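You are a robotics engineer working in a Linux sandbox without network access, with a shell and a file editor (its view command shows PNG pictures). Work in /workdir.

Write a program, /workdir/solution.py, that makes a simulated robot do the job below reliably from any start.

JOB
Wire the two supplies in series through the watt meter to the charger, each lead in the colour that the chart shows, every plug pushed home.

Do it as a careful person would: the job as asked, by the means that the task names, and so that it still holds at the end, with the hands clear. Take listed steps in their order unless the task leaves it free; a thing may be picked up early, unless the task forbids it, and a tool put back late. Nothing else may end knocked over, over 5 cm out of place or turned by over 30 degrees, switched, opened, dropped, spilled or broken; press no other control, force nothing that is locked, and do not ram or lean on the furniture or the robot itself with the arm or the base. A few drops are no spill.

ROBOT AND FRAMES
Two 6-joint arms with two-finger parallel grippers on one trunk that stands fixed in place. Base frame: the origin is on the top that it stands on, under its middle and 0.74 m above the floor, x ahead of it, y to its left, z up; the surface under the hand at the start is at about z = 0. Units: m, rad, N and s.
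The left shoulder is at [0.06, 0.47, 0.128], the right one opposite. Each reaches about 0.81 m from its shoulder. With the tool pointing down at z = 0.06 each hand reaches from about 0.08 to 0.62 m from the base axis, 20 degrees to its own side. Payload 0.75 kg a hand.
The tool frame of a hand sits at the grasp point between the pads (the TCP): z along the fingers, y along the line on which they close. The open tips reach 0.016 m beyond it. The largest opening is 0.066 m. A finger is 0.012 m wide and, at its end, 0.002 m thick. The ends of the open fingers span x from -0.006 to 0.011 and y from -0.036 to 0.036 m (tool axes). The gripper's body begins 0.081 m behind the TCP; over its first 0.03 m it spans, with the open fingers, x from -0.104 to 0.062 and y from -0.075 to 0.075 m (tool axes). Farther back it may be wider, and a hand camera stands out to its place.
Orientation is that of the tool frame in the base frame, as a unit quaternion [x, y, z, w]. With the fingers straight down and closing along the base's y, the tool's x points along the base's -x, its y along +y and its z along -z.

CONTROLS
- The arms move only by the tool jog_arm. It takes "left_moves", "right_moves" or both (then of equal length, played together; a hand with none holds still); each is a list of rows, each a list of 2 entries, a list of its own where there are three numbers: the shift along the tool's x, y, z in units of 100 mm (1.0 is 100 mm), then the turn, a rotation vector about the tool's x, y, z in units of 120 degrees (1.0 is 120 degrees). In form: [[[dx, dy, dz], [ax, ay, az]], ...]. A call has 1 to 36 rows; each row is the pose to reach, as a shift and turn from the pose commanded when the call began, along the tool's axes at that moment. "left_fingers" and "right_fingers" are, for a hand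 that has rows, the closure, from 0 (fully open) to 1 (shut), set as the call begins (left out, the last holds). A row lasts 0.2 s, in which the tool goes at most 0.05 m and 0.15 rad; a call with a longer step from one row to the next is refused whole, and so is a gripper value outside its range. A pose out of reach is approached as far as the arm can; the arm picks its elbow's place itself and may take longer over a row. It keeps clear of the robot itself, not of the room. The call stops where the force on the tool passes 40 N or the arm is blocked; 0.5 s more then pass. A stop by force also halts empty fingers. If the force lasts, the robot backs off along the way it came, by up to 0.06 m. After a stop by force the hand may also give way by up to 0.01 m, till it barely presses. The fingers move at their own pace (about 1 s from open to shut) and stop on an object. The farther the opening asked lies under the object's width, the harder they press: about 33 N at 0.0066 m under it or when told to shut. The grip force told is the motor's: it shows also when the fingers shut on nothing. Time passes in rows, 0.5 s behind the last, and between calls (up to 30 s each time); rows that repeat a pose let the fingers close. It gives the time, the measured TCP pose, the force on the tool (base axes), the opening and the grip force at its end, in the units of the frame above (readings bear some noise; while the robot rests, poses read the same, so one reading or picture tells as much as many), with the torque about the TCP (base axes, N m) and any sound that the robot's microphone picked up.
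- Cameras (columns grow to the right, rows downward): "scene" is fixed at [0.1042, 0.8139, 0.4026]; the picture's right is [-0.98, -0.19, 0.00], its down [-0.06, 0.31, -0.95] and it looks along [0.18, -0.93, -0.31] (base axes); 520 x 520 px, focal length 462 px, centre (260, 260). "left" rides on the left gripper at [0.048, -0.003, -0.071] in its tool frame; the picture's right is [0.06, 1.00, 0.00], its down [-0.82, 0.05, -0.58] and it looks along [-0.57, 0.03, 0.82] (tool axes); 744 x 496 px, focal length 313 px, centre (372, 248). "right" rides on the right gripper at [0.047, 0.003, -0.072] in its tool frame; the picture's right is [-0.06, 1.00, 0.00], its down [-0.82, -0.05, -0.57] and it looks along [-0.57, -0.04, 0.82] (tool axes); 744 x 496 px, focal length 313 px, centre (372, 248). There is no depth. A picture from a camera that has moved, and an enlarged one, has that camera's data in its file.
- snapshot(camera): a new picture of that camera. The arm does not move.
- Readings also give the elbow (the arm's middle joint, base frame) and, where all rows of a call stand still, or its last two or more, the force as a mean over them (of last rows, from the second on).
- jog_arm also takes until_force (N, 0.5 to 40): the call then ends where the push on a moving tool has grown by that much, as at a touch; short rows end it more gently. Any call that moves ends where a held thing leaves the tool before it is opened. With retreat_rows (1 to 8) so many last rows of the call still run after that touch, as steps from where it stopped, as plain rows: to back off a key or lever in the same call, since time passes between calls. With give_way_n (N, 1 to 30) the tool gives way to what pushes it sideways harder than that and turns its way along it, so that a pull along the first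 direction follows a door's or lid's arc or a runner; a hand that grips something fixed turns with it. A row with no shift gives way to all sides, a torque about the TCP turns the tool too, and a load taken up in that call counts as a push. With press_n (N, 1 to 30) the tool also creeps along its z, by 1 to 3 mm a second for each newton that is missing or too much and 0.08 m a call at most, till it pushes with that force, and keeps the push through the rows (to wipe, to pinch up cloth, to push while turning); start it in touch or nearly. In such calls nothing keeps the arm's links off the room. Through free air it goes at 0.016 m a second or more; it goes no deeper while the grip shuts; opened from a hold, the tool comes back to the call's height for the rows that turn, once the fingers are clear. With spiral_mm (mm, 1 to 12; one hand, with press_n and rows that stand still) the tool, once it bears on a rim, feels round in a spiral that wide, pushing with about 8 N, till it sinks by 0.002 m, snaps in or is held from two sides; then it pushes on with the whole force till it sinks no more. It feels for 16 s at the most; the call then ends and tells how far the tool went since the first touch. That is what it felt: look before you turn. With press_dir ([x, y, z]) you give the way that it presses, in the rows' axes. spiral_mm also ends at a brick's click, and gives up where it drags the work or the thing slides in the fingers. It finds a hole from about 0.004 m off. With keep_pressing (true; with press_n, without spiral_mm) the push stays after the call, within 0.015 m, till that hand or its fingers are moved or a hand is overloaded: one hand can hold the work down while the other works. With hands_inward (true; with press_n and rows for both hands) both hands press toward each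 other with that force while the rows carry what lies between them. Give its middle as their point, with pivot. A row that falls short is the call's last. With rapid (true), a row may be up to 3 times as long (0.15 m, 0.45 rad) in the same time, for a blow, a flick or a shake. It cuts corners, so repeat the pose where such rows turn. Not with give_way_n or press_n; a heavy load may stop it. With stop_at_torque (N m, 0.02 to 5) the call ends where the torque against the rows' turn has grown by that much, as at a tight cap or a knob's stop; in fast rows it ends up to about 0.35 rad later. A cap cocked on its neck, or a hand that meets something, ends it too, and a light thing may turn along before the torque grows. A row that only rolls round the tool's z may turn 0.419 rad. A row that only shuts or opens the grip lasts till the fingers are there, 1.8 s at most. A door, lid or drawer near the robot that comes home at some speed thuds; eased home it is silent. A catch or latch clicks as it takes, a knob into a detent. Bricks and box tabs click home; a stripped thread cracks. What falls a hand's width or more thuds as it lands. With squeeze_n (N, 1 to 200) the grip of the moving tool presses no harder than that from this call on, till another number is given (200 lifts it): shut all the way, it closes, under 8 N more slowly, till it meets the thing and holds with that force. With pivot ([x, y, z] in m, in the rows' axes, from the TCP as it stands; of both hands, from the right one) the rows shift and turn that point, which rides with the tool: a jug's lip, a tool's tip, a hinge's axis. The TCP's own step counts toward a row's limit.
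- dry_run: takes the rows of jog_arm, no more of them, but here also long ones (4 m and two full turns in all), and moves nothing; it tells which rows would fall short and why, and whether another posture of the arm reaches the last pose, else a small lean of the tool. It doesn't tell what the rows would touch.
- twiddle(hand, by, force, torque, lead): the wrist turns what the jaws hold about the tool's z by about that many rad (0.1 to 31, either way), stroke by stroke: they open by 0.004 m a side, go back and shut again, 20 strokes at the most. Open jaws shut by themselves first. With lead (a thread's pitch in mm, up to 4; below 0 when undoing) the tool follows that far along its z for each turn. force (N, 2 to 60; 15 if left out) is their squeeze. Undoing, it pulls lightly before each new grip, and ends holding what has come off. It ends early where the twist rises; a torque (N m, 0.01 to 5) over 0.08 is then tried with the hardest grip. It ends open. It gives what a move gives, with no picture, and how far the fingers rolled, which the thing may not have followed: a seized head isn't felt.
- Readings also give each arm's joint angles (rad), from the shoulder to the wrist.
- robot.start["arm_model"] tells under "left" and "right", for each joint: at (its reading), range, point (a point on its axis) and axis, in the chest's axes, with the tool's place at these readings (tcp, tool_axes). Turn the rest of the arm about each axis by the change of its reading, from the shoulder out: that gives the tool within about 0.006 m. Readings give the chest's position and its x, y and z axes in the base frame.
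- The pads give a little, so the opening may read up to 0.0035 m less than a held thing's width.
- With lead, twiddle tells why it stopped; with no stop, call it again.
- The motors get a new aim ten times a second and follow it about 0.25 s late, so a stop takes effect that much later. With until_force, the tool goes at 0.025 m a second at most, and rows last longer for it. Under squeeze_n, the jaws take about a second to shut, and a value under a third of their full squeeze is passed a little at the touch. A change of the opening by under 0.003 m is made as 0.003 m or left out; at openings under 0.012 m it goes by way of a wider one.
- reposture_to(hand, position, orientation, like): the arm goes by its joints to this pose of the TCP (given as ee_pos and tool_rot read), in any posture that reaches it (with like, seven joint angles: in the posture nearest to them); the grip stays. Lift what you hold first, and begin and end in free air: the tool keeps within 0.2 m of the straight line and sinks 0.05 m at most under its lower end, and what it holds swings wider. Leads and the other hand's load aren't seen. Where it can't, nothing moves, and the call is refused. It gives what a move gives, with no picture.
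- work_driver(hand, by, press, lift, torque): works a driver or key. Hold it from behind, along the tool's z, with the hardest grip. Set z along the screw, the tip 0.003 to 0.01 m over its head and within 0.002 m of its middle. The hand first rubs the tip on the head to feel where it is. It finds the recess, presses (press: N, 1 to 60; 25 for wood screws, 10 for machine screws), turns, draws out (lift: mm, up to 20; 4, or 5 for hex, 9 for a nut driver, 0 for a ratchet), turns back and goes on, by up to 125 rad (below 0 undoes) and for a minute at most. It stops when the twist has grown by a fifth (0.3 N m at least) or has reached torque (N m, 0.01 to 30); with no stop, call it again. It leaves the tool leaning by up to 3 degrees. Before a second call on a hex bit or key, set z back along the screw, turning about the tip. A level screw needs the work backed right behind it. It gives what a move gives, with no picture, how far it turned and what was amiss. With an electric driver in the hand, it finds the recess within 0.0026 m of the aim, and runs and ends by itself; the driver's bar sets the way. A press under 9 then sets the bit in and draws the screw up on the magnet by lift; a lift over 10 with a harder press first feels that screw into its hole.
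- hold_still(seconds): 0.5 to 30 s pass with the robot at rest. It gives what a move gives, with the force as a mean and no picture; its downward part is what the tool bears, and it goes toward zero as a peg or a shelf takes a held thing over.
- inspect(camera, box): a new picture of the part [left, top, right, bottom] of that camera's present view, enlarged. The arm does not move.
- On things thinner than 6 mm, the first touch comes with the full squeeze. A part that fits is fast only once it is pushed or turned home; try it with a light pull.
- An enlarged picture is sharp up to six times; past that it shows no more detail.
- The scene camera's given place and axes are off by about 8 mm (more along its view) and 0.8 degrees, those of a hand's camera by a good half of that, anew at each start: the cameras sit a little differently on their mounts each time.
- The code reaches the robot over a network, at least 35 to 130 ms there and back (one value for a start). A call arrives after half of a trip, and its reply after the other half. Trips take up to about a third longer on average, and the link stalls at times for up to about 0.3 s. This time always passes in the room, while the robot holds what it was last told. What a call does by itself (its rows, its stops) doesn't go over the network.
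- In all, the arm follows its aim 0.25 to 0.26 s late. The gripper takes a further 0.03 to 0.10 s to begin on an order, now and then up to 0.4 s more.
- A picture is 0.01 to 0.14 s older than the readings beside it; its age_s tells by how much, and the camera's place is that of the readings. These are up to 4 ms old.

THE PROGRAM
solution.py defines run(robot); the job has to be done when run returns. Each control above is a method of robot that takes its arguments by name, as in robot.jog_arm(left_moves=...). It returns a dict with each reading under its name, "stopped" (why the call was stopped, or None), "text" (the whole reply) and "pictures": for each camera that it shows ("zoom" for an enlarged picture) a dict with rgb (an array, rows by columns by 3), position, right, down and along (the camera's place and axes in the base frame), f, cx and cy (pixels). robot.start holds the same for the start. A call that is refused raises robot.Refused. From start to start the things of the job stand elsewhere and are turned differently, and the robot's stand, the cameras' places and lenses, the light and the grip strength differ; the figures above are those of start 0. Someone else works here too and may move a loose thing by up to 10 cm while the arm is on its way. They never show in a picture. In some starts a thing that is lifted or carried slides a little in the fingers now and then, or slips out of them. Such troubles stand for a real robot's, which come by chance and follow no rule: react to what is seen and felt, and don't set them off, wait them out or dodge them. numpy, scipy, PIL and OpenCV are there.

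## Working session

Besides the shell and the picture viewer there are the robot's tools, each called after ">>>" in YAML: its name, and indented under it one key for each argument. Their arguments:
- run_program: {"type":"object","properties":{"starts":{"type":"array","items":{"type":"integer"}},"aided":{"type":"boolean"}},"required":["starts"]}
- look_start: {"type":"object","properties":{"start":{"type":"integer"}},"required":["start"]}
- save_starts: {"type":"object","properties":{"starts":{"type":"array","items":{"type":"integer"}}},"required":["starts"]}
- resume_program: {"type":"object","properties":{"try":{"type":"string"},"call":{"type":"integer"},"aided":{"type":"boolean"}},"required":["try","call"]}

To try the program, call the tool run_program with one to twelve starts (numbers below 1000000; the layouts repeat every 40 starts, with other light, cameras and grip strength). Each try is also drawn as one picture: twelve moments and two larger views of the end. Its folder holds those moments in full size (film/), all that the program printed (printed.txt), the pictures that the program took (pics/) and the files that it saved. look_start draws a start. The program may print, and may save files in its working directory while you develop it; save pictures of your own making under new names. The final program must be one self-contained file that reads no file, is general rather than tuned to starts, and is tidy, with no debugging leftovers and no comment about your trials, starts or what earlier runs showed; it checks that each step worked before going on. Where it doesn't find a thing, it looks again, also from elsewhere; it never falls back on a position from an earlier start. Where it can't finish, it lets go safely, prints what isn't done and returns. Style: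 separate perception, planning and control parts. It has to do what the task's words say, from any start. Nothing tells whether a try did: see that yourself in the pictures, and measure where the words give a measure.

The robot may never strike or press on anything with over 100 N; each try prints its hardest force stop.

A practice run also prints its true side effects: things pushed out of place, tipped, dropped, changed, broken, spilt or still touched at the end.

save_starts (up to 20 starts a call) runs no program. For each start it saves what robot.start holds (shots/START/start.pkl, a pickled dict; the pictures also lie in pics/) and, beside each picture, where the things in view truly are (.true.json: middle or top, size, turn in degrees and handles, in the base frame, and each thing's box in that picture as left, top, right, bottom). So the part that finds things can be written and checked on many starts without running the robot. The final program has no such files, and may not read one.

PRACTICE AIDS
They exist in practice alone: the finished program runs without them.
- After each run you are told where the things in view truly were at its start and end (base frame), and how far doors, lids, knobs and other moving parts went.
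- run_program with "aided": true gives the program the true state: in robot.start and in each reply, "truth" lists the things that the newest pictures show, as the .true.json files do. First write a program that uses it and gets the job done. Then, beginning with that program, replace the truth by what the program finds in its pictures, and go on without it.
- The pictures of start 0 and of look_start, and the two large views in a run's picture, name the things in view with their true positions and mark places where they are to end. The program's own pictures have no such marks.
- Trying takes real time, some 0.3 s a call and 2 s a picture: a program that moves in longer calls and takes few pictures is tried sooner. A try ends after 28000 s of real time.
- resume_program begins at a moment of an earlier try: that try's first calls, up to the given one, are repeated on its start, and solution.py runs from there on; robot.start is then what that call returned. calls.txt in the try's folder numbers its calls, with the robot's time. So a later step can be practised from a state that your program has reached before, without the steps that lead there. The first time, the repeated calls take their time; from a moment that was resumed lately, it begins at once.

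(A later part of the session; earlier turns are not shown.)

>>> run_program:
  starts: [412,413,414,415,416,417,418,419,420,421,422,423]
  aided: false

```text
start 412: the program ran to its end; ended at 1245 s after 607 calls; force stops 0; side effects: none; picture: runs/038_start412/film.png
truly, at the start (base frame, m): yellow lead middle [0.133, 0.153, 0.004]; yellow banana plug middle [0.234, 0.169, 0.007], turned -100.0 degrees; yellow banana plug middle [0.23, 0.094, 0.007], turned -110.0 degrees; black lead middle [0.197, 0.232, 0.003]; black banana plug middle [0.292, 0.282, 0.007], turned -79.0 degrees; black banana plug middle [0.302, 0.221, 0.007], turned -79.0 degrees; red lead middle [0.158, -0.095, 0.003]; red banana plug middle [0.252, -0.046, 0.007], turned -79.0 degrees; red banana plug middle [0.264, -0.107, 0.007], turned -79.0 degrees; black lead middle [0.206, 0.076, 0.003]; black banana plug middle [0.312, 0.061, 0.007], turned -115.0 degrees; black banana plug middle [0.286, 0.005, 0.007], turned -114.0 degrees; red lead middle [0.17, -0.194, 0.003]; red banana plug middle [0.276, -0.182, 0.007], turned -100.0 degrees; red banana plug middle [0.265, -0.243, 0.007], turned -100.0 degrees; charging rig middle [0.458, 0.067, 0.043], turned -90.0 degrees
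truly, at the end (base frame, m): yellow lead middle [0.259, 0.263, 0.027]; yellow banana plug middle [0.359, 0.29, 0.042], turned -90.0 degrees; yellow banana plug middle [0.36, 0.234, 0.042], turned -90.0 degrees; black lead middle [0.27, 0.231, 0.025]; black banana plug middle [0.36, 0.329, 0.042], turned -89.0 degrees; black banana plug middle [0.359, 0.131, 0.042], turned -91.0 degrees; red lead middle [0.26, 0.142, 0.025]; red banana plug middle [0.359, 0.194, 0.042], turned -90.0 degrees; red banana plug middle [0.36, 0.091, 0.042], turned -90.0 degrees; black lead middle [0.261, -0.023, 0.025]; black banana plug middle [0.36, 0.038, 0.042], turned -89.0 degrees; black banana plug middle [0.358, -0.085, 0.042], turned -90.0 degrees; red lead middle [0.262, -0.063, 0.023]; red banana plug middle [0.36, -0.002, 0.042], turned -90.0 degrees; red banana plug middle [0.359, -0.125, 0.042], turned -90.0 degrees
All five leads are plugged in, and every plug is home.

start 413: the program ran to its end; ended at 1091 s after 536 calls; force stops 0; side effects: none; picture: runs/038_start413/film.png
truly, at the start (base frame, m): yellow lead middle [0.159, 0.104, 0.005]; yellow banana plug middle [0.242, 0.172, 0.007], turned -66.0 degrees; yellow banana plug middle [0.264, 0.114, 0.007], turned -69.0 degrees; black lead middle [0.155, 0.237, 0.003]; black banana plug middle [0.229, 0.313, 0.007], turned -61.0 degrees; black banana plug middle [0.259, 0.259, 0.007], turned -61.0 degrees; red lead middle [0.165, -0.095, 0.003]; red banana plug middle [0.26, -0.047, 0.007], turned -80.0 degrees; red banana plug middle [0.27, -0.108, 0.007], turned -80.0 degrees; black lead middle [0.209, 0.053, 0.003]; black banana plug middle [0.315, 0.059, 0.007], turned -105.0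 degrees; black banana plug middle [0.301, -0.002, 0.007], turned -102.0 degrees; red lead middle [0.146, -0.26, 0.003]; red banana plug middle [0.243, -0.215, 0.007], turned -82.0 degrees; red banana plug middle [0.251, -0.276, 0.007], turned -82.0 degrees; charging rig middle [0.452, 0.021, 0.043], turned -89.0 degrees
truly, at the end (base frame, m): yellow lead middle [0.252, 0.214, 0.022]; yellow banana plug middle [0.351, 0.242, 0.042], turned -89.0 degrees; yellow banana plug middle [0.351, 0.187, 0.042], turned -89.0 degrees; black lead middle [0.262, 0.181, 0.028]; black banana plug middle [0.35, 0.282, 0.042], turned -89.0 degrees; black banana plug middle [0.354, 0.083, 0.042], turned -90.0 degrees; red lead middle [0.254, 0.094, 0.027]; red banana plug middle [0.353, 0.147, 0.042], turned -89.0 degrees; red banana plug middle [0.354, 0.043, 0.042], turned -89.0 degrees; black lead middle [0.257, -0.072, 0.026]; black banana plug middle [0.353, -0.009, 0.042], turned -90.0 degrees; black banana plug middle [0.356, -0.133, 0.042], turned -89.0 degrees; red lead middle [0.258, -0.112, 0.024]; red banana plug middle [0.355, -0.049, 0.042], turned -89.0 degrees; red banana plug middle [0.356, -0.173, 0.042], turned -89.0 degrees
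All five leads are plugged in, and every plug is home.

start 414: the program ran to its end; ended at 1333 s after 630 calls; force stops 0; side effects: none; picture: runs/038_start414/film.png
truly, at the start (base frame, m): yellow lead middle [0.206, 0.142, 0.003]; yellow banana plug middle [0.297, 0.197, 0.007], turned -76.0 degrees; yellow banana plug middle [0.312, 0.136, 0.007], turned -76.0 degrees; black lead middle [0.113, 0.173, 0.004]; black banana plug middle [0.207, 0.223, 0.007], turned -80.0 degrees; black banana plug middle [0.22, 0.16, 0.007], turned -80.0 degrees; red lead middle [0.145, -0.055, 0.003]; red banana plug middle [0.251, -0.049, 0.007], turned -104.0 degrees; red banana plug middle [0.237, -0.109, 0.007], turned -104.0 degrees; black lead middle [0.205, 0.037, 0.003]; black banana plug middle [0.3, 0.085, 0.007], turned -80.0 degrees; black banana plug middle [0.31, 0.024, 0.007], turned -80.0 degrees; red lead middle [0.18, -0.214, 0.003]; red banana plug middle [0.285, -0.233, 0.007], turned -117.0 degrees; red banana plug middle [0.256, -0.288, 0.007], turned -117.0 degrees; charging rig middle [0.449, 0.004, 0.043], turned -90.0 degrees
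truly, at the end (base frame, m): yellow lead middle [0.252, 0.198, 0.022]; yellow banana plug middle [0.351, 0.227, 0.042], turned -90.0 degrees; yellow banana plug middle [0.351, 0.172, 0.042], turned -90.0 degrees; black lead middle [0.281, 0.176, 0.036]; black banana plug middle [0.351, 0.266, 0.042], turned -90.0 degrees; black banana plug middle [0.351, 0.068, 0.042], turned -90.0 degrees; red lead middle [0.251, 0.079, 0.024]; red banana plug middle [0.35, 0.131, 0.042], turned -90.0 degrees; red banana plug middle [0.351, 0.028, 0.042], turned -90.0 degrees; black lead middle [0.253, -0.087, 0.026]; black banana plug middle [0.351, -0.025, 0.042], turned -90.0 degrees; black banana plug middle [0.351, -0.148, 0.042], turned -90.0 degrees; red lead middle [0.253, -0.127, 0.023]; red banana plug middle [0.351, -0.065, 0.042], turned -90.0 degrees; red banana plug middle [0.351, -0.188, 0.042], turned -90.0 degrees
All five leads are plugged in, and every plug is home.

start 415: the program ran to its end; ended at 1099 s after 532 calls; force stops 0; side effects: none; picture: runs/038_start415/film.png
truly, at the start (base frame, m): yellow lead middle [0.185, 0.113, 0.003]; yellow banana plug middle [0.261, 0.188, 0.007], turned -63.0 degrees; yellow banana plug middle [0.29, 0.133, 0.007], turned -63.0 degrees; black lead middle [0.179, 0.317, 0.003]; black banana plug middle [0.285, 0.322, 0.007], turned -105.0 degrees; black banana plug middle [0.27, 0.262, 0.007], turned -105.0 degrees; red lead middle [0.213, -0.101, 0.003]; red banana plug middle [0.314, -0.067, 0.007], turned -89.0 degrees; red banana plug middle [0.315, -0.129, 0.007], turned -89.0 degrees; black lead middle [0.201, 0.012, 0.003]; black banana plug middle [0.299, 0.052, 0.007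], turned -85.0 degrees; black banana plug middle [0.305, -0.009, 0.007], turned -85.0 degrees; red lead middle [0.12, -0.17, 0.003]; red banana plug middle [0.226, -0.178, 0.007], turned -111.0 degrees; red banana plug middle [0.204, -0.236, 0.007], turned -111.0 degrees; charging rig middle [0.464, 0.052, 0.043], turned -90.0 degrees
truly, at the end (base frame, m): yellow lead middle [0.265, 0.246, 0.025]; yellow banana plug middle [0.365, 0.274, 0.042], turned -90.0 degrees; yellow banana plug middle [0.365, 0.219, 0.042], turned -90.0 degrees; black lead middle [0.276, 0.214, 0.025]; black banana plug middle [0.365, 0.314, 0.042], turned -89.0 degrees; black banana plug middle [0.366, 0.115, 0.042], turned -90.0 degrees; red lead middle [0.266, 0.126, 0.025]; red banana plug middle [0.365, 0.179, 0.042], turned -90.0 degrees; red banana plug middle [0.366, 0.075, 0.042], turned -90.0 degrees; black lead middle [0.268, -0.039, 0.026]; black banana plug middle [0.366, 0.023, 0.042], turned -90.0 degrees; black banana plug middle [0.366, -0.101, 0.042], turned -90.0 degrees; red lead middle [0.269, -0.079, 0.024]; red banana plug middle [0.366, -0.017, 0.042], turned -89.0 degrees; red banana plug middle [0.366, -0.141, 0.042], turned -90.0 degrees
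All five leads are plugged in, and every plug is home.

start 416: the program ran to its end; ended at 1263 s after 596 calls; force stops 0; side effects: none; picture: runs/038_start416/film.png
truly, at the start (base frame, m): yellow lead middle [0.149, 0.259, 0.005]; yellow banana plug middle [0.246, 0.208, 0.007], turned -135.0 degrees; yellow banana plug middle [0.182, 0.154, 0.007], turned -145.0 degrees; black lead middle [0.113, 0.316, 0.006]; black banana plug middle [0.202, 0.335, 0.01], turned 112.0 degrees; black banana plug middle [0.201, 0.265, 0.011], turned 53.0 degrees; red lead middle [0.127, -0.114, 0.003]; red banana plug middle [0.213, -0.051, 0.007], turned -71.0 degrees; red banana plug middle [0.233, -0.11, 0.007], turned -71.0 degrees; black lead middle [0.132, 0.007, 0.003]; black banana plug middle [0.223, 0.062, 0.007], turned -76.0 degrees; black banana plug middle [0.238, 0.002, 0.007], turned -76.0 degrees; red lead middle [0.165, -0.269, 0.003]; red banana plug middle [0.26, -0.222, 0.007], turned -80.0 degrees; red banana plug middle [0.27, -0.283, 0.007], turned -80.0 degrees; charging rig middle [0.41, -0.005, 0.043], turned -91.0 degrees
truly, at the end (base frame, m): yellow lead middle [0.215, 0.19, 0.021]; yellow banana plug middle [0.315, 0.218, 0.042], turned -91.0 degrees; yellow banana plug middle [0.313, 0.163, 0.042], turned -91.0 degrees; black lead middle [0.266, 0.169, 0.045]; black banana plug middle [0.315, 0.258, 0.042], turned 87.0 degrees; black banana plug middle [0.313, 0.06, 0.042], turned 88.0 degrees; red lead middle [0.214, 0.072, 0.025]; red banana plug middle [0.313, 0.123, 0.042], turned -90.0 degrees; red banana plug middle [0.312, 0.019, 0.042], turned -91.0 degrees; black lead middle [0.213, -0.093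, 0.025]; black banana plug middle [0.312, -0.033, 0.042], turned -91.0 degrees; black banana plug middle [0.31, -0.157, 0.042], turned -91.0 degrees; red lead middle [0.213, -0.134, 0.023]; red banana plug middle [0.311, -0.073, 0.042], turned -90.0 degrees; red banana plug middle [0.31, -0.197, 0.042], turned -91.0 degrees
All five leads are plugged in, and every plug is home.

start 417: the program ran to its end; ended at 1053 s after 536 calls; force stops 0; side effects: none; picture: runs/038_start417/film.png
truly, at the start (base frame, m): yellow lead middle [0.164, 0.158, 0.003]; yellow banana plug middle [0.271, 0.171, 0.007], turned -98.0 degrees; yellow banana plug middle [0.258, 0.118, 0.007], turned -95.0 degrees; black lead middle [0.211, 0.212, 0.004]; black banana plug middle [0.298, 0.277, 0.007], turned -67.0 degrees; black banana plug middle [0.312, 0.223, 0.007], turned -66.0 degrees; red lead middle [0.148, -0.092, 0.003]; red banana plug middle [0.246, -0.05, 0.007], turned -84.0 degrees; red banana plug middle [0.253, -0.112, 0.007], turned -84.0 degrees; black lead middle [0.2, 0.063, 0.003]; black banana plug middle [0.304, 0.081, 0.007], turned -97.0 degrees; black banana plug middle [0.297, 0.02, 0.007], turned -97.0 degrees; red lead middle [0.158, -0.25, 0.003]; red banana plug middle [0.247, -0.191, 0.007], turned -74.0 degrees; red banana plug middle [0.264, -0.251, 0.007], turned -74.0 degrees; charging rig middle [0.462, 0.071, 0.043], turned -90.0 degrees
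truly, at the end (base frame, m): yellow lead middle [0.264, 0.267, 0.026]; yellow banana plug middle [0.364, 0.294, 0.042], turned -90.0 degrees; yellow banana plug middle [0.364, 0.239, 0.042], turned -90.0 degrees; black lead middle [0.274, 0.235, 0.026]; black banana plug middle [0.364, 0.334, 0.042], turned -90.0 degrees; black banana plug middle [0.363, 0.135, 0.042], turned -91.0 degrees; red lead middle [0.265, 0.147, 0.025]; red banana plug middle [0.364, 0.199, 0.042], turned -90.0 degrees; red banana plug middle [0.364, 0.095, 0.042], turned -90.0 degrees; black lead middle [0.266, -0.019, 0.024]; black banana plug middle [0.364, 0.043, 0.042], turned -90.0 degrees; black banana plug middle [0.363, -0.081, 0.042], turned -90.0 degrees; red lead middle [0.265, -0.059, 0.025]; red banana plug middle [0.363, 0.003, 0.042], turned -90.0 degrees; red banana plug middle [0.363, -0.121, 0.042], turned -90.0 degrees
All five leads are plugged in, and every plug is home.

start 418: the program ran to its end; ended at 1167 s after 581 calls; force stops 0; side effects: none; picture: runs/038_start418/film.png
truly, at the start (base frame, m): yellow lead middle [0.209, 0.175, 0.003]; yellow banana plug middle [0.311, 0.208, 0.007], turned -89.0 degrees; yellow banana plug middle [0.312, 0.146, 0.007], turned -89.0 degrees; black lead middle [0.127, 0.229, 0.004]; black banana plug middle [0.234, 0.224, 0.007], turned -110.0 degrees; black banana plug middle [0.211, 0.162, 0.007], turned -112.0 degrees; red lead middle [0.154, -0.12, 0.003]; red banana plug middle [0.243, -0.062, 0.007], turned -74.0 degrees; red banana plug middle [0.26, -0.122, 0.007], turned -74.0 degrees; black lead middle [0.184, 0.049, 0.003]; black banana plug middle [0.283, 0.087, 0.007],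 turned -86.0 degrees; black banana plug middle [0.288, 0.025, 0.007], turned -86.0 degrees; red lead middle [0.151, -0.25, 0.003]; red banana plug middle [0.236, -0.187, 0.007], turned -71.0 degrees; red banana plug middle [0.257, -0.246, 0.007], turned -71.0 degrees; charging rig middle [0.447, -0.02, 0.043], turned -90.0 degrees
truly, at the end (base frame, m): yellow lead middle [0.25, 0.174, 0.022]; yellow banana plug middle [0.349, 0.202, 0.042], turned -90.0 degrees; yellow banana plug middle [0.349, 0.147, 0.042], turned -90.0 degrees; black lead middle [0.258, 0.142, 0.028]; black banana plug middle [0.348, 0.242, 0.042], turned -89.0 degrees; black banana plug middle [0.348, 0.043, 0.042], turned -90.0 degrees; red lead middle [0.249, 0.055, 0.027]; red banana plug middle [0.348, 0.107, 0.042], turned -90.0 degrees; red banana plug middle [0.35, 0.003, 0.042], turned -90.0 degrees; black lead middle [0.252, -0.111, 0.023]; black banana plug middle [0.35, -0.049, 0.042], turned -89.0 degrees; black banana plug middle [0.35, -0.173, 0.042], turned -90.0 degrees; red lead middle [0.252, -0.151, 0.025]; red banana plug middle [0.35, -0.089, 0.042], turned -89.0 degrees; red banana plug middle [0.35, -0.213, 0.042], turned -90.0 degrees
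All five leads are plugged in, and every plug is home.

start 419: the program ran to its end; ended at 1560 s after 728 calls; force stops 0; side effects: none; picture: runs/038_start419/film.png
truly, at the start (base frame, m): yellow lead middle [0.124, 0.048, 0.003]; yellow banana plug middle [0.19, 0.131, 0.007], turned -55.0 degrees; yellow banana plug middle [0.225, 0.08, 0.007], turned -55.0 degrees; black lead middle [0.111, 0.288, 0.003]; black banana plug middle [0.216, 0.273, 0.007], turned -115.0 degrees; black banana plug middle [0.19, 0.217, 0.007], turned -115.0 degrees; red lead middle [0.139, -0.113, 0.004]; red banana plug middle [0.237, -0.144, 0.007], turned -126.0 degrees; red banana plug middle [0.213, -0.19, 0.007], turned -121.0 degrees; black lead middle [0.156, -0.041, 0.004]; black banana plug middle [0.257, 0.002, 0.007], turned -82.0 degrees; black banana plug middle [0.258, -0.065, 0.007], turned -85.0 degrees; red lead middle [0.124, -0.26, 0.003]; red banana plug middle [0.228, -0.237, 0.007], turned -95.0 degrees; red banana plug middle [0.223, -0.299, 0.007], turned -95.0 degrees; charging rig middle [0.417, -0.028, 0.043], turned -90.0 degrees
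truly, at the end (base frame, m): yellow lead middle [0.221, 0.155, 0.024]; yellow banana plug middle [0.32, 0.195, 0.042], turned -89.0 degrees; yellow banana plug middle [0.32, 0.14, 0.042], turned -90.0 degrees; black lead middle [0.238, 0.137, 0.026]; black banana plug middle [0.32, 0.235, 0.042], turned -90.0 degrees; black banana plug middle [0.319, 0.036, 0.042], turned -91.0 degrees; red lead middle [0.219, 0.045, 0.036]; red banana plug middle [0.32, -0.004, 0.042], turned 90.0 degrees; red banana plug middle [0.32, 0.1, 0.042], turned 90.0 degrees; black lead middle [0.222, -0.118, 0.024]; black banana plug middle [0.32, -0.056, 0.042], turned -90.0 degrees; black banana plug middle [0.319, -0.18, 0.042], turned -90.0 degrees; red lead middle [0.221, -0.158, 0.025]; red banana plug middle [0.32, -0.096, 0.042], turned -90.0 degrees; red banana plug middle [0.32, -0.22, 0.042], turned -90.0 degrees
Setback: the right arm was stopped.
Setback: the right arm was stopped.
All five leads are plugged in, and every plug is home.

start 420: the program ran to its end; ended at 1171 s after 576 calls; force stops 0; side effects: none; picture: runs/038_start420/film.png
truly, at the start (base frame, m): yellow lead middle [0.182, 0.189, 0.003]; yellow banana plug middle [0.288, 0.199, 0.007], turned -102.0 degrees; yellow banana plug middle [0.275, 0.138, 0.007], turned -102.0 degrees; black lead middle [0.227, 0.323, 0.003]; black banana plug middle [0.334, 0.326, 0.007], turned -106.0 degrees; black banana plug middle [0.317, 0.266, 0.007], turned -106.0 degrees; red lead middle [0.208, -0.082, 0.003]; red banana plug middle [0.311, -0.055, 0.007], turned -92.0 degrees; red banana plug middle [0.309, -0.117, 0.007], turned -92.0 degrees; black lead middle [0.228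, 0.054, 0.003]; black banana plug middle [0.329, 0.089, 0.007], turned -88.0 degrees; black banana plug middle [0.331, 0.027, 0.007], turned -88.0 degrees; red lead middle [0.178, -0.223, 0.003]; red banana plug middle [0.283, -0.204, 0.007], turned -96.0 degrees; red banana plug middle [0.276, -0.265, 0.007], turned -96.0 degrees; charging rig middle [0.467, 0.022, 0.043], turned -90.0 degrees
truly, at the end (base frame, m): yellow lead middle [0.27, 0.217, 0.023]; yellow banana plug middle [0.369, 0.245, 0.042], turned -90.0 degrees; yellow banana plug middle [0.369, 0.19, 0.042], turned -90.0 degrees; black lead middle [0.28, 0.185, 0.031]; black banana plug middle [0.37, 0.285, 0.042], turned -90.0 degrees; black banana plug middle [0.37, 0.086, 0.042], turned -90.0 degrees; red lead middle [0.277, 0.072, 0.027]; red banana plug middle [0.368, 0.15, 0.042], turned -89.0 degrees; red banana plug middle [0.37, 0.046, 0.042], turned -89.0 degrees; black lead middle [0.278, -0.051, 0.022]; black banana plug middle [0.37, -0.006, 0.042], turned -90.0 degrees; black banana plug middle [0.37, -0.13, 0.042], turned -91.0 degrees; red lead middle [0.271, -0.108, 0.025]; red banana plug middle [0.37, -0.046, 0.042], turned -90.0 degrees; red banana plug middle [0.37, -0.17, 0.042], turned -90.0 degrees
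All five leads are plugged in, and every plug is home.

start 421: the program ran to its end; ended at 1570 s after 708 calls; force stops 0; side effects: none; picture: runs/038_start421/film.png
truly, at the start (base frame, m): yellow lead middle [0.197, 0.168, 0.003]; yellow banana plug middle [0.272, 0.243, 0.007], turned -62.0 degrees; yellow banana plug middle [0.301, 0.188, 0.007], turned -62.0 degrees; black lead middle [0.323, 0.358, 0.003]; black banana plug middle [0.405, 0.426, 0.007], turned -67.0 degrees; black banana plug middle [0.429, 0.369, 0.007], turned -67.0 degrees; red lead middle [0.216, 0.064, 0.003]; red banana plug middle [0.331, 0.066, 0.007], turned -102.0 degrees; red banana plug middle [0.296, 0.004, 0.007], turned -106.0 degrees; black lead middle [0.213, 0.07, 0.006]; black banana plug middle [0.314, 0.101, 0.007], turned -90.0 degrees; black banana plug middle [0.315, 0.041, 0.007], turned -88.0 degrees; red lead middle [0.195, -0.203, 0.003]; red banana plug middle [0.293, -0.162, 0.007], turned -84.0 degrees; red banana plug middle [0.299, -0.223, 0.007], turned -84.0 degrees; charging rig middle [0.457, 0.032, 0.043], turned -89.0 degrees
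truly, at the end (base frame, m): yellow lead middle [0.257, 0.224, 0.022]; yellow banana plug middle [0.356, 0.253, 0.042], turned -89.0 degrees; yellow banana plug middle [0.357, 0.198, 0.042], turned -89.0 degrees; black lead middle [0.267, 0.192, 0.028]; black banana plug middle [0.356, 0.293, 0.042], turned -89.0 degrees; black banana plug middle [0.359, 0.094, 0.042], turned -90.0 degrees; red lead middle [0.277, 0.089, 0.037]; red banana plug middle [0.358, 0.158, 0.042], turned 92.0 degrees; red banana plug middle [0.359, 0.054, 0.042], turned 90.0 degrees; black lead middle [0.263, -0.064, 0.027]; black banana plug middle [0.36, 0.002, 0.042], turned -89.0 degrees; black banana plug middle [0.362, -0.122, 0.042], turned -89.0 degrees; red lead middle [0.262, -0.101, 0.029]; red banana plug middle [0.36, -0.038, 0.042], turned -89.0 degrees; red banana plug middle [0.362, -0.162, 0.042], turned -89.0 degrees
Setback: the plug has turned too far in the fingers.
Setback: the fingers didn't catch the cable.
All five leads are plugged in, and every plug is home.

start 422: the program ran to its end; ended at 1462 s after 621 calls; force stops 0; side effects: none; picture: runs/038_start422/film.png
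truly, at the start (base frame, m): yellow lead middle [0.184, 0.267, 0.003]; yellow banana plug middle [0.29, 0.253, 0.007], turned -113.0 degrees; yellow banana plug middle [0.264, 0.197, 0.007], turned -114.0 degrees; black lead middle [0.16, 0.347, 0.029]; black banana plug middle [0.248, 0.389, 0.007], turned 6.0 degrees; black banana plug middle [0.262, 0.329, 0.009], turned -10.0 degrees; red lead middle [0.158, -0.023, 0.003]; red banana plug middle [0.257, 0.016, 0.007], turned -85.0 degrees; red banana plug middle [0.262, -0.046, 0.007], turned -85.0 degrees; black lead middle [0.207, 0.135, 0.003]; black banana plug middle [0.314, 0.138, 0.007], turned -105.0 degrees; black banana plug middle [0.298, 0.079, 0.007], turned -105.0 degrees; red lead middle [0.192, -0.109, 0.003]; red banana plug middle [0.293, -0.077, 0.007], turned -90.0 degrees; red banana plug middle [0.294, -0.139, 0.007], turned -90.0 degrees; servo deck middle [0.415, -0.457, 0.01], turned -90.0 degrees
truly, at the end (base frame, m): yellow lead middle [0.251, 0.3, 0.022]; yellow banana plug middle [0.35, 0.328, 0.042], turned -89.0 degrees; yellow banana plug middle [0.35, 0.273, 0.042], turned -89.0 degrees; black lead middle [0.26, 0.268, 0.03]; black banana plug middle [0.35, 0.368, 0.042], turned -89.0 degrees; black banana plug middle [0.351, 0.169, 0.042], turned -92.0 degrees; red lead middle [0.251, 0.182, 0.032]; red banana plug middle [0.351, 0.233, 0.042], turned -89.0 degrees; red banana plug middle [0.352, 0.129, 0.042], turned -90.0 degrees; black lead middle [0.256, 0.014, 0.024]; black banana plug middle [0.353, 0.077, 0.042], turned -89.0 degrees; black banana plug middle [0.354, -0.047, 0.042], turned -90.0 degrees; red lead middle [0.255, -0.026, 0.026]; red banana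 plug middle [0.353, 0.037, 0.042], turned -89.0 degrees; red banana plug middle [0.354, -0.087, 0.042], turned -89.0 degrees
All five leads are plugged in, and every plug is home.

start 423: the program ran to its end; ended at 1136 s after 554 calls; force stops 0; side effects: none; picture: runs/038_start423/film.png
truly, at the start (base frame, m): yellow lead middle [0.119, 0.072, 0.004]; yellow banana plug middle [0.223, 0.083, 0.007], turned -102.0 degrees; yellow banana plug middle [0.214, 0.02, 0.007], turned -104.0 degrees; black lead middle [0.31, 0.341, 0.003]; black banana plug middle [0.413, 0.369, 0.007], turned -92.0 degrees; black banana plug middle [0.411, 0.307, 0.007], turned -92.0 degrees; red lead middle [0.21, -0.075, 0.003]; red banana plug middle [0.314, -0.056, 0.007], turned -97.0 degrees; red banana plug middle [0.307, -0.117, 0.007], turned -97.0 degrees; black lead middle [0.209, 0.02, 0.003]; black banana plug middle [0.311, 0.049, 0.007], turned -91.0 degrees; black banana plug middle [0.31, -0.013, 0.007], turned -91.0 degrees; red lead middle [0.211, -0.228, 0.003]; red banana plug middle [0.312, -0.196, 0.007], turned -89.0 degrees; red banana plug middle [0.313, -0.258, 0.007], turned -89.0 degrees; charging rig middle [0.452, -0.018, 0.043], turned -89.0 degrees
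truly, at the end (base frame, m): yellow lead middle [0.251, 0.173, 0.027]; yellow banana plug middle [0.351, 0.203, 0.042], turned -89.0 degrees; yellow banana plug middle [0.352, 0.148, 0.042], turned -89.0 degrees; black lead middle [0.262, 0.141, 0.027]; black banana plug middle [0.35, 0.243, 0.042], turned -89.0 degrees; black banana plug middle [0.353, 0.044, 0.042], turned -90.0 degrees; red lead middle [0.255, 0.055, 0.022]; red banana plug middle [0.352, 0.108, 0.042], turned -89.0 degrees; red banana plug middle [0.354, 0.004, 0.042], turned -89.0 degrees; black lead middle [0.257, -0.111, 0.025]; black banana plug middle [0.355, -0.048, 0.042], turned -89.0 degrees; black banana plug middle [0.356, -0.172, 0.042], turned -89.0 degrees; red lead middle [0.259, -0.152, 0.024]; red banana plug middle [0.355, -0.088, 0.042], turned -89.0 degrees; red banana plug middle [0.357, -0.212, 0.042], turned -89.0 degrees
All five leads are plugged in, and every plug is home.
```

>>> run_program:
  starts: [424,425,426,427,428,429,430,431,432,433,434,435]
  aided: false

```text
start 424: the program ran to its end; ended at 1071 s after 506 calls; force stops 0; side effects: none; picture: runs/039_start424/film.png
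truly, at the start (base frame, m): yellow lead middle [0.196, 0.12, 0.003]; yellow banana plug middle [0.295, 0.16, 0.007], turned -85.0 degrees; yellow banana plug middle [0.299, 0.096, 0.007], turned -85.0 degrees; black lead middle [0.154, 0.234, 0.003]; black banana plug middle [0.238, 0.298, 0.007], turned -70.0 degrees; black banana plug middle [0.26, 0.24, 0.007], turned -70.0 degrees; red lead middle [0.175, -0.021, 0.004]; red banana plug middle [0.274, 0.018, 0.007], turned -84.0 degrees; red banana plug middle [0.278, -0.042, 0.007], turned -86.0 degrees; black lead middle [0.207, 0.008, 0.003]; black banana plug middle [0.302, 0.041, 0.007], turned -89.0 degrees; black banana plug middle [0.314, -0.011, 0.007], turned -86.0 degrees; red lead middle [0.18, -0.168, 0.003]; red banana plug middle [0.287, -0.171, 0.007], turned -109.0 degrees; red banana plug middle [0.267, -0.23, 0.007], turned -109.0 degrees; charging rig middle [0.461, 0.037, 0.043], turned -91.0 degrees
truly, at the end (base frame, m): yellow lead middle [0.265, 0.236, 0.022]; yellow banana plug middle [0.364, 0.261, 0.042], turned -91.0 degrees; yellow banana plug middle [0.364, 0.206, 0.042], turned -91.0 degrees; black lead middle [0.275, 0.202, 0.028]; black banana plug middle [0.365, 0.301, 0.042], turned -90.0 degrees; black banana plug middle [0.363, 0.102, 0.042], turned -91.0 degrees; red lead middle [0.264, 0.116, 0.027]; red banana plug middle [0.364, 0.166, 0.042], turned -90.0 degrees; red banana plug middle [0.363, 0.062, 0.042], turned -91.0 degrees; black lead middle [0.276, -0.058, 0.03]; black banana plug middle [0.361, -0.114, 0.042], turned -91.0 degrees; black banana plug middle [0.362, 0.01, 0.042], turned -91.0 degrees; red lead middle [0.267, -0.072, 0.026]; red banana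 plug middle [0.361, -0.03, 0.042], turned -91.0 degrees; red banana plug middle [0.361, -0.154, 0.042], turned -91.0 degrees
All five leads are plugged in, and every plug is home.

start 425: the program ran to its end; ended at 989 s after 497 calls; force stops 0; side effects: none; picture: runs/039_start425/film.png
truly, at the start (base frame, m): yellow lead middle [0.186, 0.196, 0.003]; yellow banana plug middle [0.294, 0.2, 0.007], turned -104.0 degrees; yellow banana plug middle [0.275, 0.141, 0.007], turned -105.0 degrees; black lead middle [0.198, 0.284, 0.003]; black banana plug middle [0.3, 0.311, 0.007], turned -91.0 degrees; black banana plug middle [0.3, 0.249, 0.007], turned -93.0 degrees; red lead middle [0.199, -0.111, 0.003]; red banana plug middle [0.304, -0.095, 0.007], turned -98.0 degrees; red banana plug middle [0.295, -0.156, 0.007], turned -98.0 degrees; black lead middle [0.189, -0.003, 0.003]; black banana plug middle [0.293, 0.02, 0.007], turned -95.0 degrees; black banana plug middle [0.288, -0.042, 0.007], turned -95.0 degrees; red lead middle [0.142, -0.23, 0.003]; red banana plug middle [0.237, -0.278, 0.007], turned -99.0 degrees; charging rig middle [0.455, 0.027, 0.043], turned -90.0 degrees; wiring chart middle [0.617, -0.019, 0.162], turned -90.0 degrees
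truly, at the end (base frame, m): yellow lead middle [0.26, 0.223, 0.022]; yellow banana plug middle [0.359, 0.25, 0.042], turned -90.0 degrees; yellow banana plug middle [0.359, 0.195, 0.042], turned -90.0 degrees; black lead middle [0.268, 0.19, 0.028]; black banana plug middle [0.359, 0.29, 0.042], turned -90.0 degrees; black banana plug middle [0.358, 0.091, 0.042], turned -91.0 degrees; red lead middle [0.258, 0.104, 0.027]; red banana plug middle [0.358, 0.155, 0.042], turned -90.0 degrees; red banana plug middle [0.358, 0.051, 0.042], turned -91.0 degrees; black lead middle [0.259, -0.062, 0.024]; black banana plug middle [0.357, -0.001, 0.042], turned -90.0 degrees; black banana plug middle [0.356, -0.125, 0.042], turned -91.0 degrees; red lead middle [0.258, -0.102, 0.026]; red banana plug middle [0.357, -0.041, 0.042], turned -90.0 degrees; red banana plug middle [0.356, -0.165, 0.042], turned -90.0 degrees
All five leads are plugged in, and every plug is home.

start 426: the program ran to its end; ended at 1520 s after 713 calls; force stops 0; side effects: none; picture: runs/039_start426/film.png
truly, at the start (base frame, m): yellow lead middle [0.14, 0.128, 0.004]; yellow banana plug middle [0.244, 0.151, 0.007], turned -94.0 degrees; yellow banana plug middle [0.238, 0.085, 0.007], turned -97.0 degrees; black lead middle [0.119, 0.235, 0.003]; black banana plug middle [0.217, 0.278, 0.007], turned -83.0 degrees; black banana plug middle [0.224, 0.216, 0.007], turned -83.0 degrees; red lead middle [0.192, -0.102, 0.003]; red banana plug middle [0.299, -0.096, 0.007], turned -104.0 degrees; red banana plug middle [0.284, -0.156, 0.007], turned -104.0 degrees; black lead middle [0.22, 0.091, 0.003]; black banana plug middle [0.323, 0.117, 0.007], turned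 -93.0 degrees; black banana plug middle [0.319, 0.055, 0.007], turned -93.0 degrees; red lead middle [0.129, -0.217, 0.003]; red banana plug middle [0.233, -0.193, 0.007], turned -94.0 degrees; red banana plug middle [0.228, -0.254, 0.007], turned -94.0 degrees; charging rig middle [0.458, 0.033, 0.043], turned -91.0 degrees
truly, at the end (base frame, m): yellow lead middle [0.263, 0.23, 0.022]; yellow banana plug middle [0.362, 0.256, 0.042], turned -91.0 degrees; yellow banana plug middle [0.362, 0.201, 0.042], turned -91.0 degrees; black lead middle [0.273, 0.201, 0.027]; black banana plug middle [0.363, 0.296, 0.042], turned -90.0 degrees; black banana plug middle [0.361, 0.097, 0.042], turned -91.0 degrees; red lead middle [0.308, 0.063, 0.033]; red banana plug middle [0.361, 0.161, 0.042], turned -91.0 degrees; red banana plug middle [0.36, 0.057, 0.042], turned -98.0 degrees; black lead middle [0.306, -0.009, 0.034]; black banana plug middle [0.36, 0.005, 0.042], turned -91.0 degrees; black banana plug middle [0.358, -0.118, 0.042], turned -92.0 degrees; red lead middle [0.259, -0.096, 0.028]; red banana plug middle [0.359, -0.035, 0.042], turned -90.0 degrees; red banana plug middle [0.358, -0.159, 0.042], turned -91.0 degrees
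Setback: a pose is out of the right arm's reach.
Setback: the lead snagged.
All five leads are plugged in, and every plug is home.

start 427: the program ran to its end; ended at 982 s after 492 calls; force stops 0; side effects: none; picture: runs/039_start427/film.png
truly, at the start (base frame, m): yellow lead middle [0.133, 0.119, 0.003]; yellow banana plug middle [0.235, 0.147, 0.007], turned -91.0 degrees; yellow banana plug middle [0.234, 0.085, 0.007], turned -91.0 degrees; black lead middle [0.17, 0.268, 0.003]; black banana plug middle [0.26, 0.325, 0.007], turned -75.0 degrees; black banana plug middle [0.276, 0.265, 0.007], turned -75.0 degrees; red lead middle [0.17, -0.112, 0.003]; red banana plug middle [0.273, -0.085, 0.007], turned -92.0 degrees; red banana plug middle [0.271, -0.147, 0.007], turned -92.0 degrees; black lead middle [0.212, 0.015, 0.003]; black banana plug middle [0.316, 0.036, 0.007], turned -96.0 degrees; black banana plug middle [0.31, -0.026, 0.007], turned -96.0 degrees; red lead middle [0.14, -0.277, 0.003]; red banana plug middle [0.214, -0.2, 0.007], turned -61.0 degrees; red banana plug middle [0.244, -0.255, 0.007], turned -61.0 degrees; charging rig middle [0.459, 0.057, 0.043], turned -91.0 degrees
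truly, at the end (base frame, m): yellow lead middle [0.265, 0.257, 0.025]; yellow banana plug middle [0.366, 0.282, 0.042], turned -91.0 degrees; yellow banana plug middle [0.364, 0.227, 0.042], turned -91.0 degrees; black lead middle [0.275, 0.224, 0.025]; black banana plug middle [0.367, 0.321, 0.042], turned -91.0 degrees; black banana plug middle [0.362, 0.123, 0.042], turned -92.0 degrees; red lead middle [0.263, 0.137, 0.025]; red banana plug middle [0.363, 0.187, 0.042], turned -91.0 degrees; red banana plug middle [0.361, 0.083, 0.042], turned -92.0 degrees; black lead middle [0.261, -0.029, 0.024]; black banana plug middle [0.36, 0.031, 0.042], turned -91.0 degrees; black banana plug middle [0.357, -0.093, 0.042], turned -92.0 degrees; red lead middle [0.259, -0.069, 0.026]; red banana plug middle [0.359, -0.009, 0.042], turned -91.0 degrees; red banana plug middle [0.355, -0.133, 0.042], turned -91.0 degrees
All five leads are plugged in, and every plug is home.

start 428: the program ran to its end; ended at 1114 s after 543 calls; force stops 0; side effects: none; picture: runs/039_start428/film.png
truly, at the start (base frame, m): yellow lead middle [0.131, 0.175, 0.003]; yellow banana plug middle [0.237, 0.168, 0.007], turned -110.0 degrees; yellow banana plug middle [0.215, 0.11, 0.007], turned -110.0 degrees; black lead middle [0.153, 0.29, 0.003]; black banana plug middle [0.258, 0.308, 0.007], turned -97.0 degrees; black banana plug middle [0.25, 0.247, 0.007], turned -97.0 degrees; red lead middle [0.135, -0.13, 0.003]; red banana plug middle [0.24, -0.112, 0.007], turned -98.0 degrees; red banana plug middle [0.232, -0.174, 0.007], turned -98.0 degrees; black lead middle [0.154, -0.025, 0.003]; black banana plug middle [0.257, 0.003, 0.007], turned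 -92.0 degrees; black banana plug middle [0.255, -0.059, 0.007], turned -92.0 degrees; red lead middle [0.137, -0.227, 0.003]; red banana plug middle [0.244, -0.222, 0.007], turned -104.0 degrees; red banana plug middle [0.228, -0.282, 0.007], turned -104.0 degrees; charging rig middle [0.4, 0.019, 0.043], turned -90.0 degrees
truly, at the end (base frame, m): yellow lead middle [0.203, 0.214, 0.022]; yellow banana plug middle [0.302, 0.241, 0.042], turned -90.0 degrees; yellow banana plug middle [0.302, 0.186, 0.042], turned -90.0 degrees; black lead middle [0.212, 0.181, 0.028]; black banana plug middle [0.302, 0.281, 0.042], turned -89.0 degrees; black banana plug middle [0.302, 0.082, 0.042], turned -91.0 degrees; red lead middle [0.203, 0.094, 0.027]; red banana plug middle [0.302, 0.146, 0.042], turned -90.0 degrees; red banana plug middle [0.302, 0.042, 0.042], turned -90.0 degrees; black lead middle [0.205, -0.072, 0.023]; black banana plug middle [0.303, -0.01, 0.042], turned -90.0 degrees; black banana plug middle [0.303, -0.134, 0.042], turned -90.0 degrees; red lead middle [0.204, -0.112, 0.025]; red banana plug middle [0.302, -0.05, 0.042], turned -90.0 degrees; red banana plug middle [0.303, -0.174, 0.042], turned -90.0 degrees
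All five leads are plugged in, and every plug is home.

start 429: the program ran to its end; ended at 1211 s after 559 calls; force stops 0; side effects: none; picture: runs/039_start429/film.png
truly, at the start (base frame, m): yellow lead middle [0.2, 0.129, 0.004]; yellow banana plug middle [0.304, 0.155, 0.007], turned -92.0 degrees; yellow banana plug middle [0.299, 0.094, 0.007], turned -92.0 degrees; black lead middle [0.135, 0.262, 0.003]; black banana plug middle [0.237, 0.292, 0.007], turned -90.0 degrees; black banana plug middle [0.237, 0.23, 0.007], turned -90.0 degrees; red lead middle [0.186, -0.115, 0.003]; red banana plug middle [0.279, -0.063, 0.007], turned -78.0 degrees; red banana plug middle [0.292, -0.124, 0.007], turned -78.0 degrees; black lead middle [0.189, 0.072, 0.004]; black banana plug middle [0.289, 0.036, 0.007], turned -126.0 degrees; black banana plug middle [0.254, -0.011, 0.007], turned -124.0 degrees; red lead middle [0.23, -0.261, 0.003]; red banana plug middle [0.326, -0.213, 0.007], turned -80.0 degrees; red banana plug middle [0.336, -0.274, 0.007], turned -80.0 degrees; charging rig middle [0.467, 0.023, 0.043], turned -90.0 degrees
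truly, at the end (base frame, m): yellow lead middle [0.271, 0.215, 0.022]; yellow banana plug middle [0.37, 0.245, 0.042], turned -90.0 degrees; yellow banana plug middle [0.37, 0.19, 0.042], turned -90.0 degrees; black lead middle [0.281, 0.185, 0.021]; black banana plug middle [0.369, 0.285, 0.042], turned -89.0 degrees; black banana plug middle [0.37, 0.086, 0.042], turned -91.0 degrees; red lead middle [0.272, 0.097, 0.022]; red banana plug middle [0.37, 0.15, 0.042], turned -90.0 degrees; red banana plug middle [0.369, 0.046, 0.042], turned -90.0 degrees; black lead middle [0.287, -0.065, 0.035]; black banana plug middle [0.369, -0.006, 0.042], turned 90.0 degrees; black banana plug middle [0.369, -0.13, 0.042], turned 89.0 degrees; red lead middle [0.291, -0.137, 0.051]; red banana plug middle [0.369, -0.046, 0.042], turned -90.0 degrees; red banana plug middle [0.369, -0.17, 0.042], turned -90.0 degrees
All five leads are plugged in, and every plug is home.

start 430: the program ran to its end; ended at 1151 s after 549 calls; force stops 0; side effects: none; picture: runs/039_start430/film.png
truly, at the start (base frame, m): yellow lead middle [0.138, 0.206, 0.004]; yellow banana plug middle [0.234, 0.143, 0.007], turned -136.0 degrees; yellow banana plug middle [0.182, 0.121, 0.007], turned -129.0 degrees; black lead middle [0.125, 0.213, 0.006]; black banana plug middle [0.179, 0.299, 0.007], turned -54.0 degrees; black banana plug middle [0.24, 0.239, 0.007], turned -67.0 degrees; red lead middle [0.153, -0.092, 0.003]; red banana plug middle [0.255, -0.061, 0.007], turned -90.0 degrees; red banana plug middle [0.254, -0.123, 0.007], turned -90.0 degrees; black lead middle [0.117, 0.028, 0.003]; black banana plug middle [0.216, 0.067, 0.007], turned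 -86.0 degrees; black banana plug middle [0.221, 0.005, 0.007], turned -86.0 degrees; red lead middle [0.156, -0.191, 0.003]; red banana plug middle [0.257, -0.159, 0.007], turned -89.0 degrees; red banana plug middle [0.258, -0.221, 0.007], turned -89.0 degrees; charging rig middle [0.412, 0.037, 0.043], turned -90.0 degrees
truly, at the end (base frame, m): yellow lead middle [0.224, 0.24, 0.029]; yellow banana plug middle [0.315, 0.26, 0.042], turned 90.0 degrees; yellow banana plug middle [0.315, 0.206, 0.042], turned 89.0 degrees; black lead middle [0.225, 0.201, 0.027]; black banana plug middle [0.316, 0.3, 0.042], turned -90.0 degrees; black banana plug middle [0.314, 0.102, 0.042], turned -91.0 degrees; red lead middle [0.215, 0.114, 0.026]; red banana plug middle [0.315, 0.165, 0.042], turned -90.0 degrees; red banana plug middle [0.314, 0.062, 0.042], turned -91.0 degrees; black lead middle [0.215, -0.052, 0.023]; black banana plug middle [0.313, 0.009, 0.042], turned -90.0 degrees; black banana plug middle [0.313, -0.114, 0.042], turned -91.0 degrees; red lead middle [0.214, -0.092, 0.025]; red banana plug middle [0.313, -0.031, 0.042], turned -90.0 degrees; red banana plug middle [0.312, -0.155, 0.042], turned -90.0 degrees
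All five leads are plugged in, and every plug is home.

start 431: the program ran to its end; ended at 1299 s after 644 calls; force stops 0; side effects: none; picture: runs/039_start431/film.png
truly, at the start (base frame, m): yellow lead middle [0.187, 0.176, 0.004]; yellow banana plug middle [0.288, 0.164, 0.007], turned -115.0 degrees; yellow banana plug middle [0.273, 0.109, 0.007], turned -113.0 degrees; black lead middle [0.188, 0.238, 0.004]; black banana plug middle [0.292, 0.277, 0.007], turned -83.0 degrees; black banana plug middle [0.285, 0.227, 0.007], turned -78.0 degrees; red lead middle [0.156, -0.058, 0.003]; red banana plug middle [0.262, -0.051, 0.007], turned -103.0 degrees; red banana plug middle [0.248, -0.111, 0.007], turned -103.0 degrees; black lead middle [0.195, 0.044, 0.003]; black banana plug middle [0.299, 0.064, 0.007], turned -96.0 degrees; black banana plug middle [0.293, 0.002, 0.007], turned -96.0 degrees; red lead middle [0.158, -0.213, 0.003]; red banana plug middle [0.264, -0.207, 0.007], turned -104.0 degrees; red banana plug middle [0.249, -0.268, 0.007], turned -104.0 degrees; charging rig middle [0.453, -0.033, 0.043], turned -89.0 degrees
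truly, at the end (base frame, m): yellow lead middle [0.251, 0.157, 0.022]; yellow banana plug middle [0.349, 0.187, 0.042], turned -89.0 degrees; yellow banana plug middle [0.351, 0.132, 0.042], turned -89.0 degrees; black lead middle [0.261, 0.125, 0.028]; black banana plug middle [0.348, 0.227, 0.042], turned -88.0 degrees; black banana plug middle [0.353, 0.029, 0.042], turned -89.0 degrees; red lead middle [0.253, 0.038, 0.027]; red banana plug middle [0.352, 0.092, 0.042], turned -88.0 degrees; red banana plug middle [0.354, -0.011, 0.042], turned -89.0 degrees; black lead middle [0.259, -0.128, 0.024]; black banana plug middle [0.356, -0.064, 0.042], turned -88.0 degrees; black banana plug middle [0.359, -0.187, 0.042], turned -89.0 degrees; red lead middle [0.26, -0.168, 0.025]; red banana plug middle [0.357, -0.104, 0.042], turned -88.0 degrees; red banana plug middle [0.36, -0.227, 0.042], turned -89.0 degrees
All five leads are plugged in, and every plug is home.

start 432: the program ran to its end; ended at 1136 s after 568 calls; force stops 0; side effects: none; picture: runs/039_start432/film.png
truly, at the start (base frame, m): yellow lead middle [0.203, 0.141, 0.003]; yellow banana plug middle [0.306, 0.169, 0.007], turned -92.0 degrees; yellow banana plug middle [0.304, 0.107, 0.007], turned -92.0 degrees; black lead middle [0.113, 0.261, 0.003]; black banana plug middle [0.216, 0.291, 0.007], turned -91.0 degrees; black banana plug middle [0.215, 0.229, 0.007], turned -91.0 degrees; red lead middle [0.183, -0.081, 0.003]; red banana plug middle [0.289, -0.067, 0.007], turned -99.0 degrees; red banana plug middle [0.279, -0.128, 0.007], turned -99.0 degrees; black lead middle [0.199, 0.023, 0.003]; black banana plug middle [0.301, 0.052, 0.007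], turned -91.0 degrees; black banana plug middle [0.3, -0.01, 0.007], turned -91.0 degrees; red lead middle [0.316, -0.314, 0.003]; red banana plug middle [0.42, -0.292, 0.007], turned -95.0 degrees; red banana plug middle [0.415, -0.354, 0.007], turned -95.0 degrees; charging rig middle [0.456, 0.042, 0.043], turned -89.0 degrees
truly, at the end (base frame, m): yellow lead middle [0.256, 0.235, 0.022]; yellow banana plug middle [0.354, 0.263, 0.042], turned -89.0 degrees; yellow banana plug middle [0.355, 0.208, 0.042], turned -89.0 degrees; black lead middle [0.266, 0.202, 0.028]; black banana plug middle [0.355, 0.303, 0.042], turned -89.0 degrees; black banana plug middle [0.357, 0.104, 0.042], turned -90.0 degrees; red lead middle [0.257, 0.116, 0.027]; red banana plug middle [0.356, 0.168, 0.042], turned -89.0 degrees; red banana plug middle [0.357, 0.064, 0.042], turned -90.0 degrees; black lead middle [0.261, -0.051, 0.024]; black banana plug middle [0.358, 0.012, 0.042], turned -89.0 degrees; black banana plug middle [0.359, -0.112, 0.042], turned -90.0 degrees; red lead middle [0.261, -0.09, 0.025]; red banana plug middle [0.358, -0.028, 0.042], turned -89.0 degrees; red banana plug middle [0.36, -0.152, 0.042], turned -90.0 degrees
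Setback: the plug has turned too far in the fingers.
All five leads are plugged in, and every plug is home.

start 433: the program ran to its end; ended at 1183 s after 574 calls; force stops 0; side effects: none; picture: runs/039_start433/film.png
truly, at the start (base frame, m): yellow lead middle [0.168, 0.139, 0.004]; yellow banana plug middle [0.259, 0.192, 0.007], turned -76.0 degrees; yellow banana plug middle [0.274, 0.14, 0.007], turned -75.0 degrees; black lead middle [0.174, 0.313, 0.003]; black banana plug middle [0.277, 0.337, 0.007], turned -94.0 degrees; black banana plug middle [0.273, 0.275, 0.007], turned -94.0 degrees; red lead middle [0.192, -0.174, 0.003]; red banana plug middle [0.26, -0.092, 0.007], turned -57.0 degrees; red banana plug middle [0.294, -0.144, 0.007], turned -57.0 degrees; black lead middle [0.198, 0.054, 0.003]; black banana plug middle [0.302, 0.037, 0.007], turned -117.0 degrees; black banana plug middle [0.277, -0.02, 0.007], turned -115.0 degrees; red lead middle [0.223, -0.304, 0.003]; red banana plug middle [0.321, -0.263, 0.007], turned -84.0 degrees; red banana plug middle [0.327, -0.325, 0.007], turned -84.0 degrees; charging rig middle [0.467, 0.023, 0.043], turned -90.0 degrees
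truly, at the end (base frame, m): yellow lead middle [0.27, 0.218, 0.023]; yellow banana plug middle [0.37, 0.245, 0.042], turned -90.0 degrees; yellow banana plug middle [0.368, 0.19, 0.042], turned -90.0 degrees; black lead middle [0.281, 0.185, 0.027]; black banana plug middle [0.37, 0.285, 0.042], turned -89.0 degrees; black banana plug middle [0.37, 0.086, 0.042], turned -91.0 degrees; red lead middle [0.27, 0.098, 0.025]; red banana plug middle [0.37, 0.15, 0.042], turned -90.0 degrees; red banana plug middle [0.37, 0.046, 0.042], turned -90.0 degrees; black lead middle [0.271, -0.068, 0.026]; black banana plug middle [0.37, -0.006, 0.042], turned -90.0 degrees; black banana plug middle [0.37, -0.13, 0.042], turned -90.0 degrees; red lead middle [0.272, -0.108, 0.024]; red banana plug middle [0.37, -0.046, 0.042], turned -90.0 degrees; red banana plug middle [0.37, -0.17, 0.042], turned -90.0 degrees
All five leads are plugged in, and every plug is home.

start 434: the program ran to its end; ended at 1308 s after 614 calls; force stops 0; side effects: none; picture: runs/039_start434/film.png
truly, at the start (base frame, m): yellow lead middle [0.126, 0.145, 0.003]; yellow banana plug middle [0.232, 0.143, 0.007], turned -108.0 degrees; yellow banana plug middle [0.213, 0.084, 0.007], turned -108.0 degrees; black lead middle [0.181, 0.256, 0.003]; black banana plug middle [0.286, 0.269, 0.007], turned -100.0 degrees; black banana plug middle [0.275, 0.208, 0.007], turned -100.0 degrees; red lead middle [0.173, -0.065, 0.003]; red banana plug middle [0.275, -0.037, 0.007], turned -92.0 degrees; red banana plug middle [0.273, -0.099, 0.007], turned -92.0 degrees; black lead middle [0.213, 0.117, 0.005]; black banana plug middle [0.317, 0.112, 0.007], turned -110.0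 degrees; black banana plug middle [0.296, 0.054, 0.007], turned -110.0 degrees; red lead middle [0.198, -0.226, 0.003]; red banana plug middle [0.299, -0.194, 0.007], turned -89.0 degrees; red banana plug middle [0.3, -0.256, 0.007], turned -89.0 degrees; charging rig middle [0.467, 0.073, 0.043], turned -90.0 degrees
truly, at the end (base frame, m): yellow lead middle [0.27, 0.27, 0.039]; yellow banana plug middle [0.37, 0.295, 0.042], turned -90.0 degrees; yellow banana plug middle [0.37, 0.24, 0.042], turned -90.0 degrees; black lead middle [0.28, 0.236, 0.026]; black banana plug middle [0.37, 0.335, 0.042], turned -89.0 degrees; black banana plug middle [0.37, 0.136, 0.042], turned -91.0 degrees; red lead middle [0.27, 0.148, 0.025]; red banana plug middle [0.37, 0.2, 0.042], turned -90.0 degrees; red banana plug middle [0.37, 0.096, 0.042], turned -90.0 degrees; black lead middle [0.273, -0.018, 0.025]; black banana plug middle [0.37, 0.044, 0.042], turned -90.0 degrees; black banana plug middle [0.37, -0.08, 0.042], turned -90.0 degrees; red lead middle [0.271, -0.058, 0.027]; red banana plug middle [0.369, 0.004, 0.042], turned -90.0 degrees; red banana plug middle [0.37, -0.12, 0.042], turned -90.0 degrees
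All five leads are plugged in, and every plug is home.

start 435: the program ran to its end; ended at 1866 s after 798 calls; force stops 0; side effects: none; picture: runs/039_start435/film.png
truly, at the start (base frame, m): yellow lead middle [0.109, 0.108, 0.003]; yellow banana plug middle [0.213, 0.132, 0.007], turned -94.0 degrees; yellow banana plug middle [0.208, 0.07, 0.007], turned -94.0 degrees; black lead middle [0.17, 0.306, 0.003]; black banana plug middle [0.276, 0.318, 0.007], turned -101.0 degrees; black banana plug middle [0.264, 0.257, 0.007], turned -101.0 degrees; red lead middle [0.158, -0.192, 0.004]; red banana plug middle [0.226, -0.099, 0.007], turned -49.0 degrees; red banana plug middle [0.255, -0.165, 0.007], turned -54.0 degrees; black lead middle [0.136, -0.073, 0.003]; black banana plug middle [0.21, 0.004, 0.007], turned -61.0 degrees; black banana plug middle [0.24, -0.05, 0.007], turned -60.0 degrees; red lead middle [0.147, -0.227, 0.004]; red banana plug middle [0.262, -0.249, 0.007], turned -115.0 degrees; red banana plug middle [0.189, -0.331, 0.007], turned -140.0 degrees; charging rig middle [0.4, -0.024, 0.043], turned -90.0 degrees
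truly, at the end (base frame, m): yellow lead middle [0.203, 0.171, 0.021]; yellow banana plug middle [0.301, 0.198, 0.042], turned -90.0 degrees; yellow banana plug middle [0.302, 0.143, 0.042], turned -90.0 degrees; black lead middle [0.212, 0.138, 0.028]; black banana plug middle [0.302, 0.238, 0.042], turned -89.0 degrees; black banana plug middle [0.302, 0.039, 0.042], turned -91.0 degrees; red lead middle [0.203, 0.052, 0.025]; red banana plug middle [0.302, 0.103, 0.042], turned -90.0 degrees; red banana plug middle [0.302, -0.001, 0.042], turned -90.0 degrees; black lead middle [0.204, -0.115, 0.024]; black banana plug middle [0.302, -0.053, 0.042], turned -90.0 degrees; black banana plug middle [0.302, -0.177, 0.042], turned -90.0 degrees; red lead middle [0.204, -0.154, 0.025]; red banana plug middle [0.302, -0.093, 0.042], turned -90.0 degrees; red banana plug middle [0.302, -0.217, 0.042], turned -90.0 degrees
All five leads are plugged in, and every plug is home.
```

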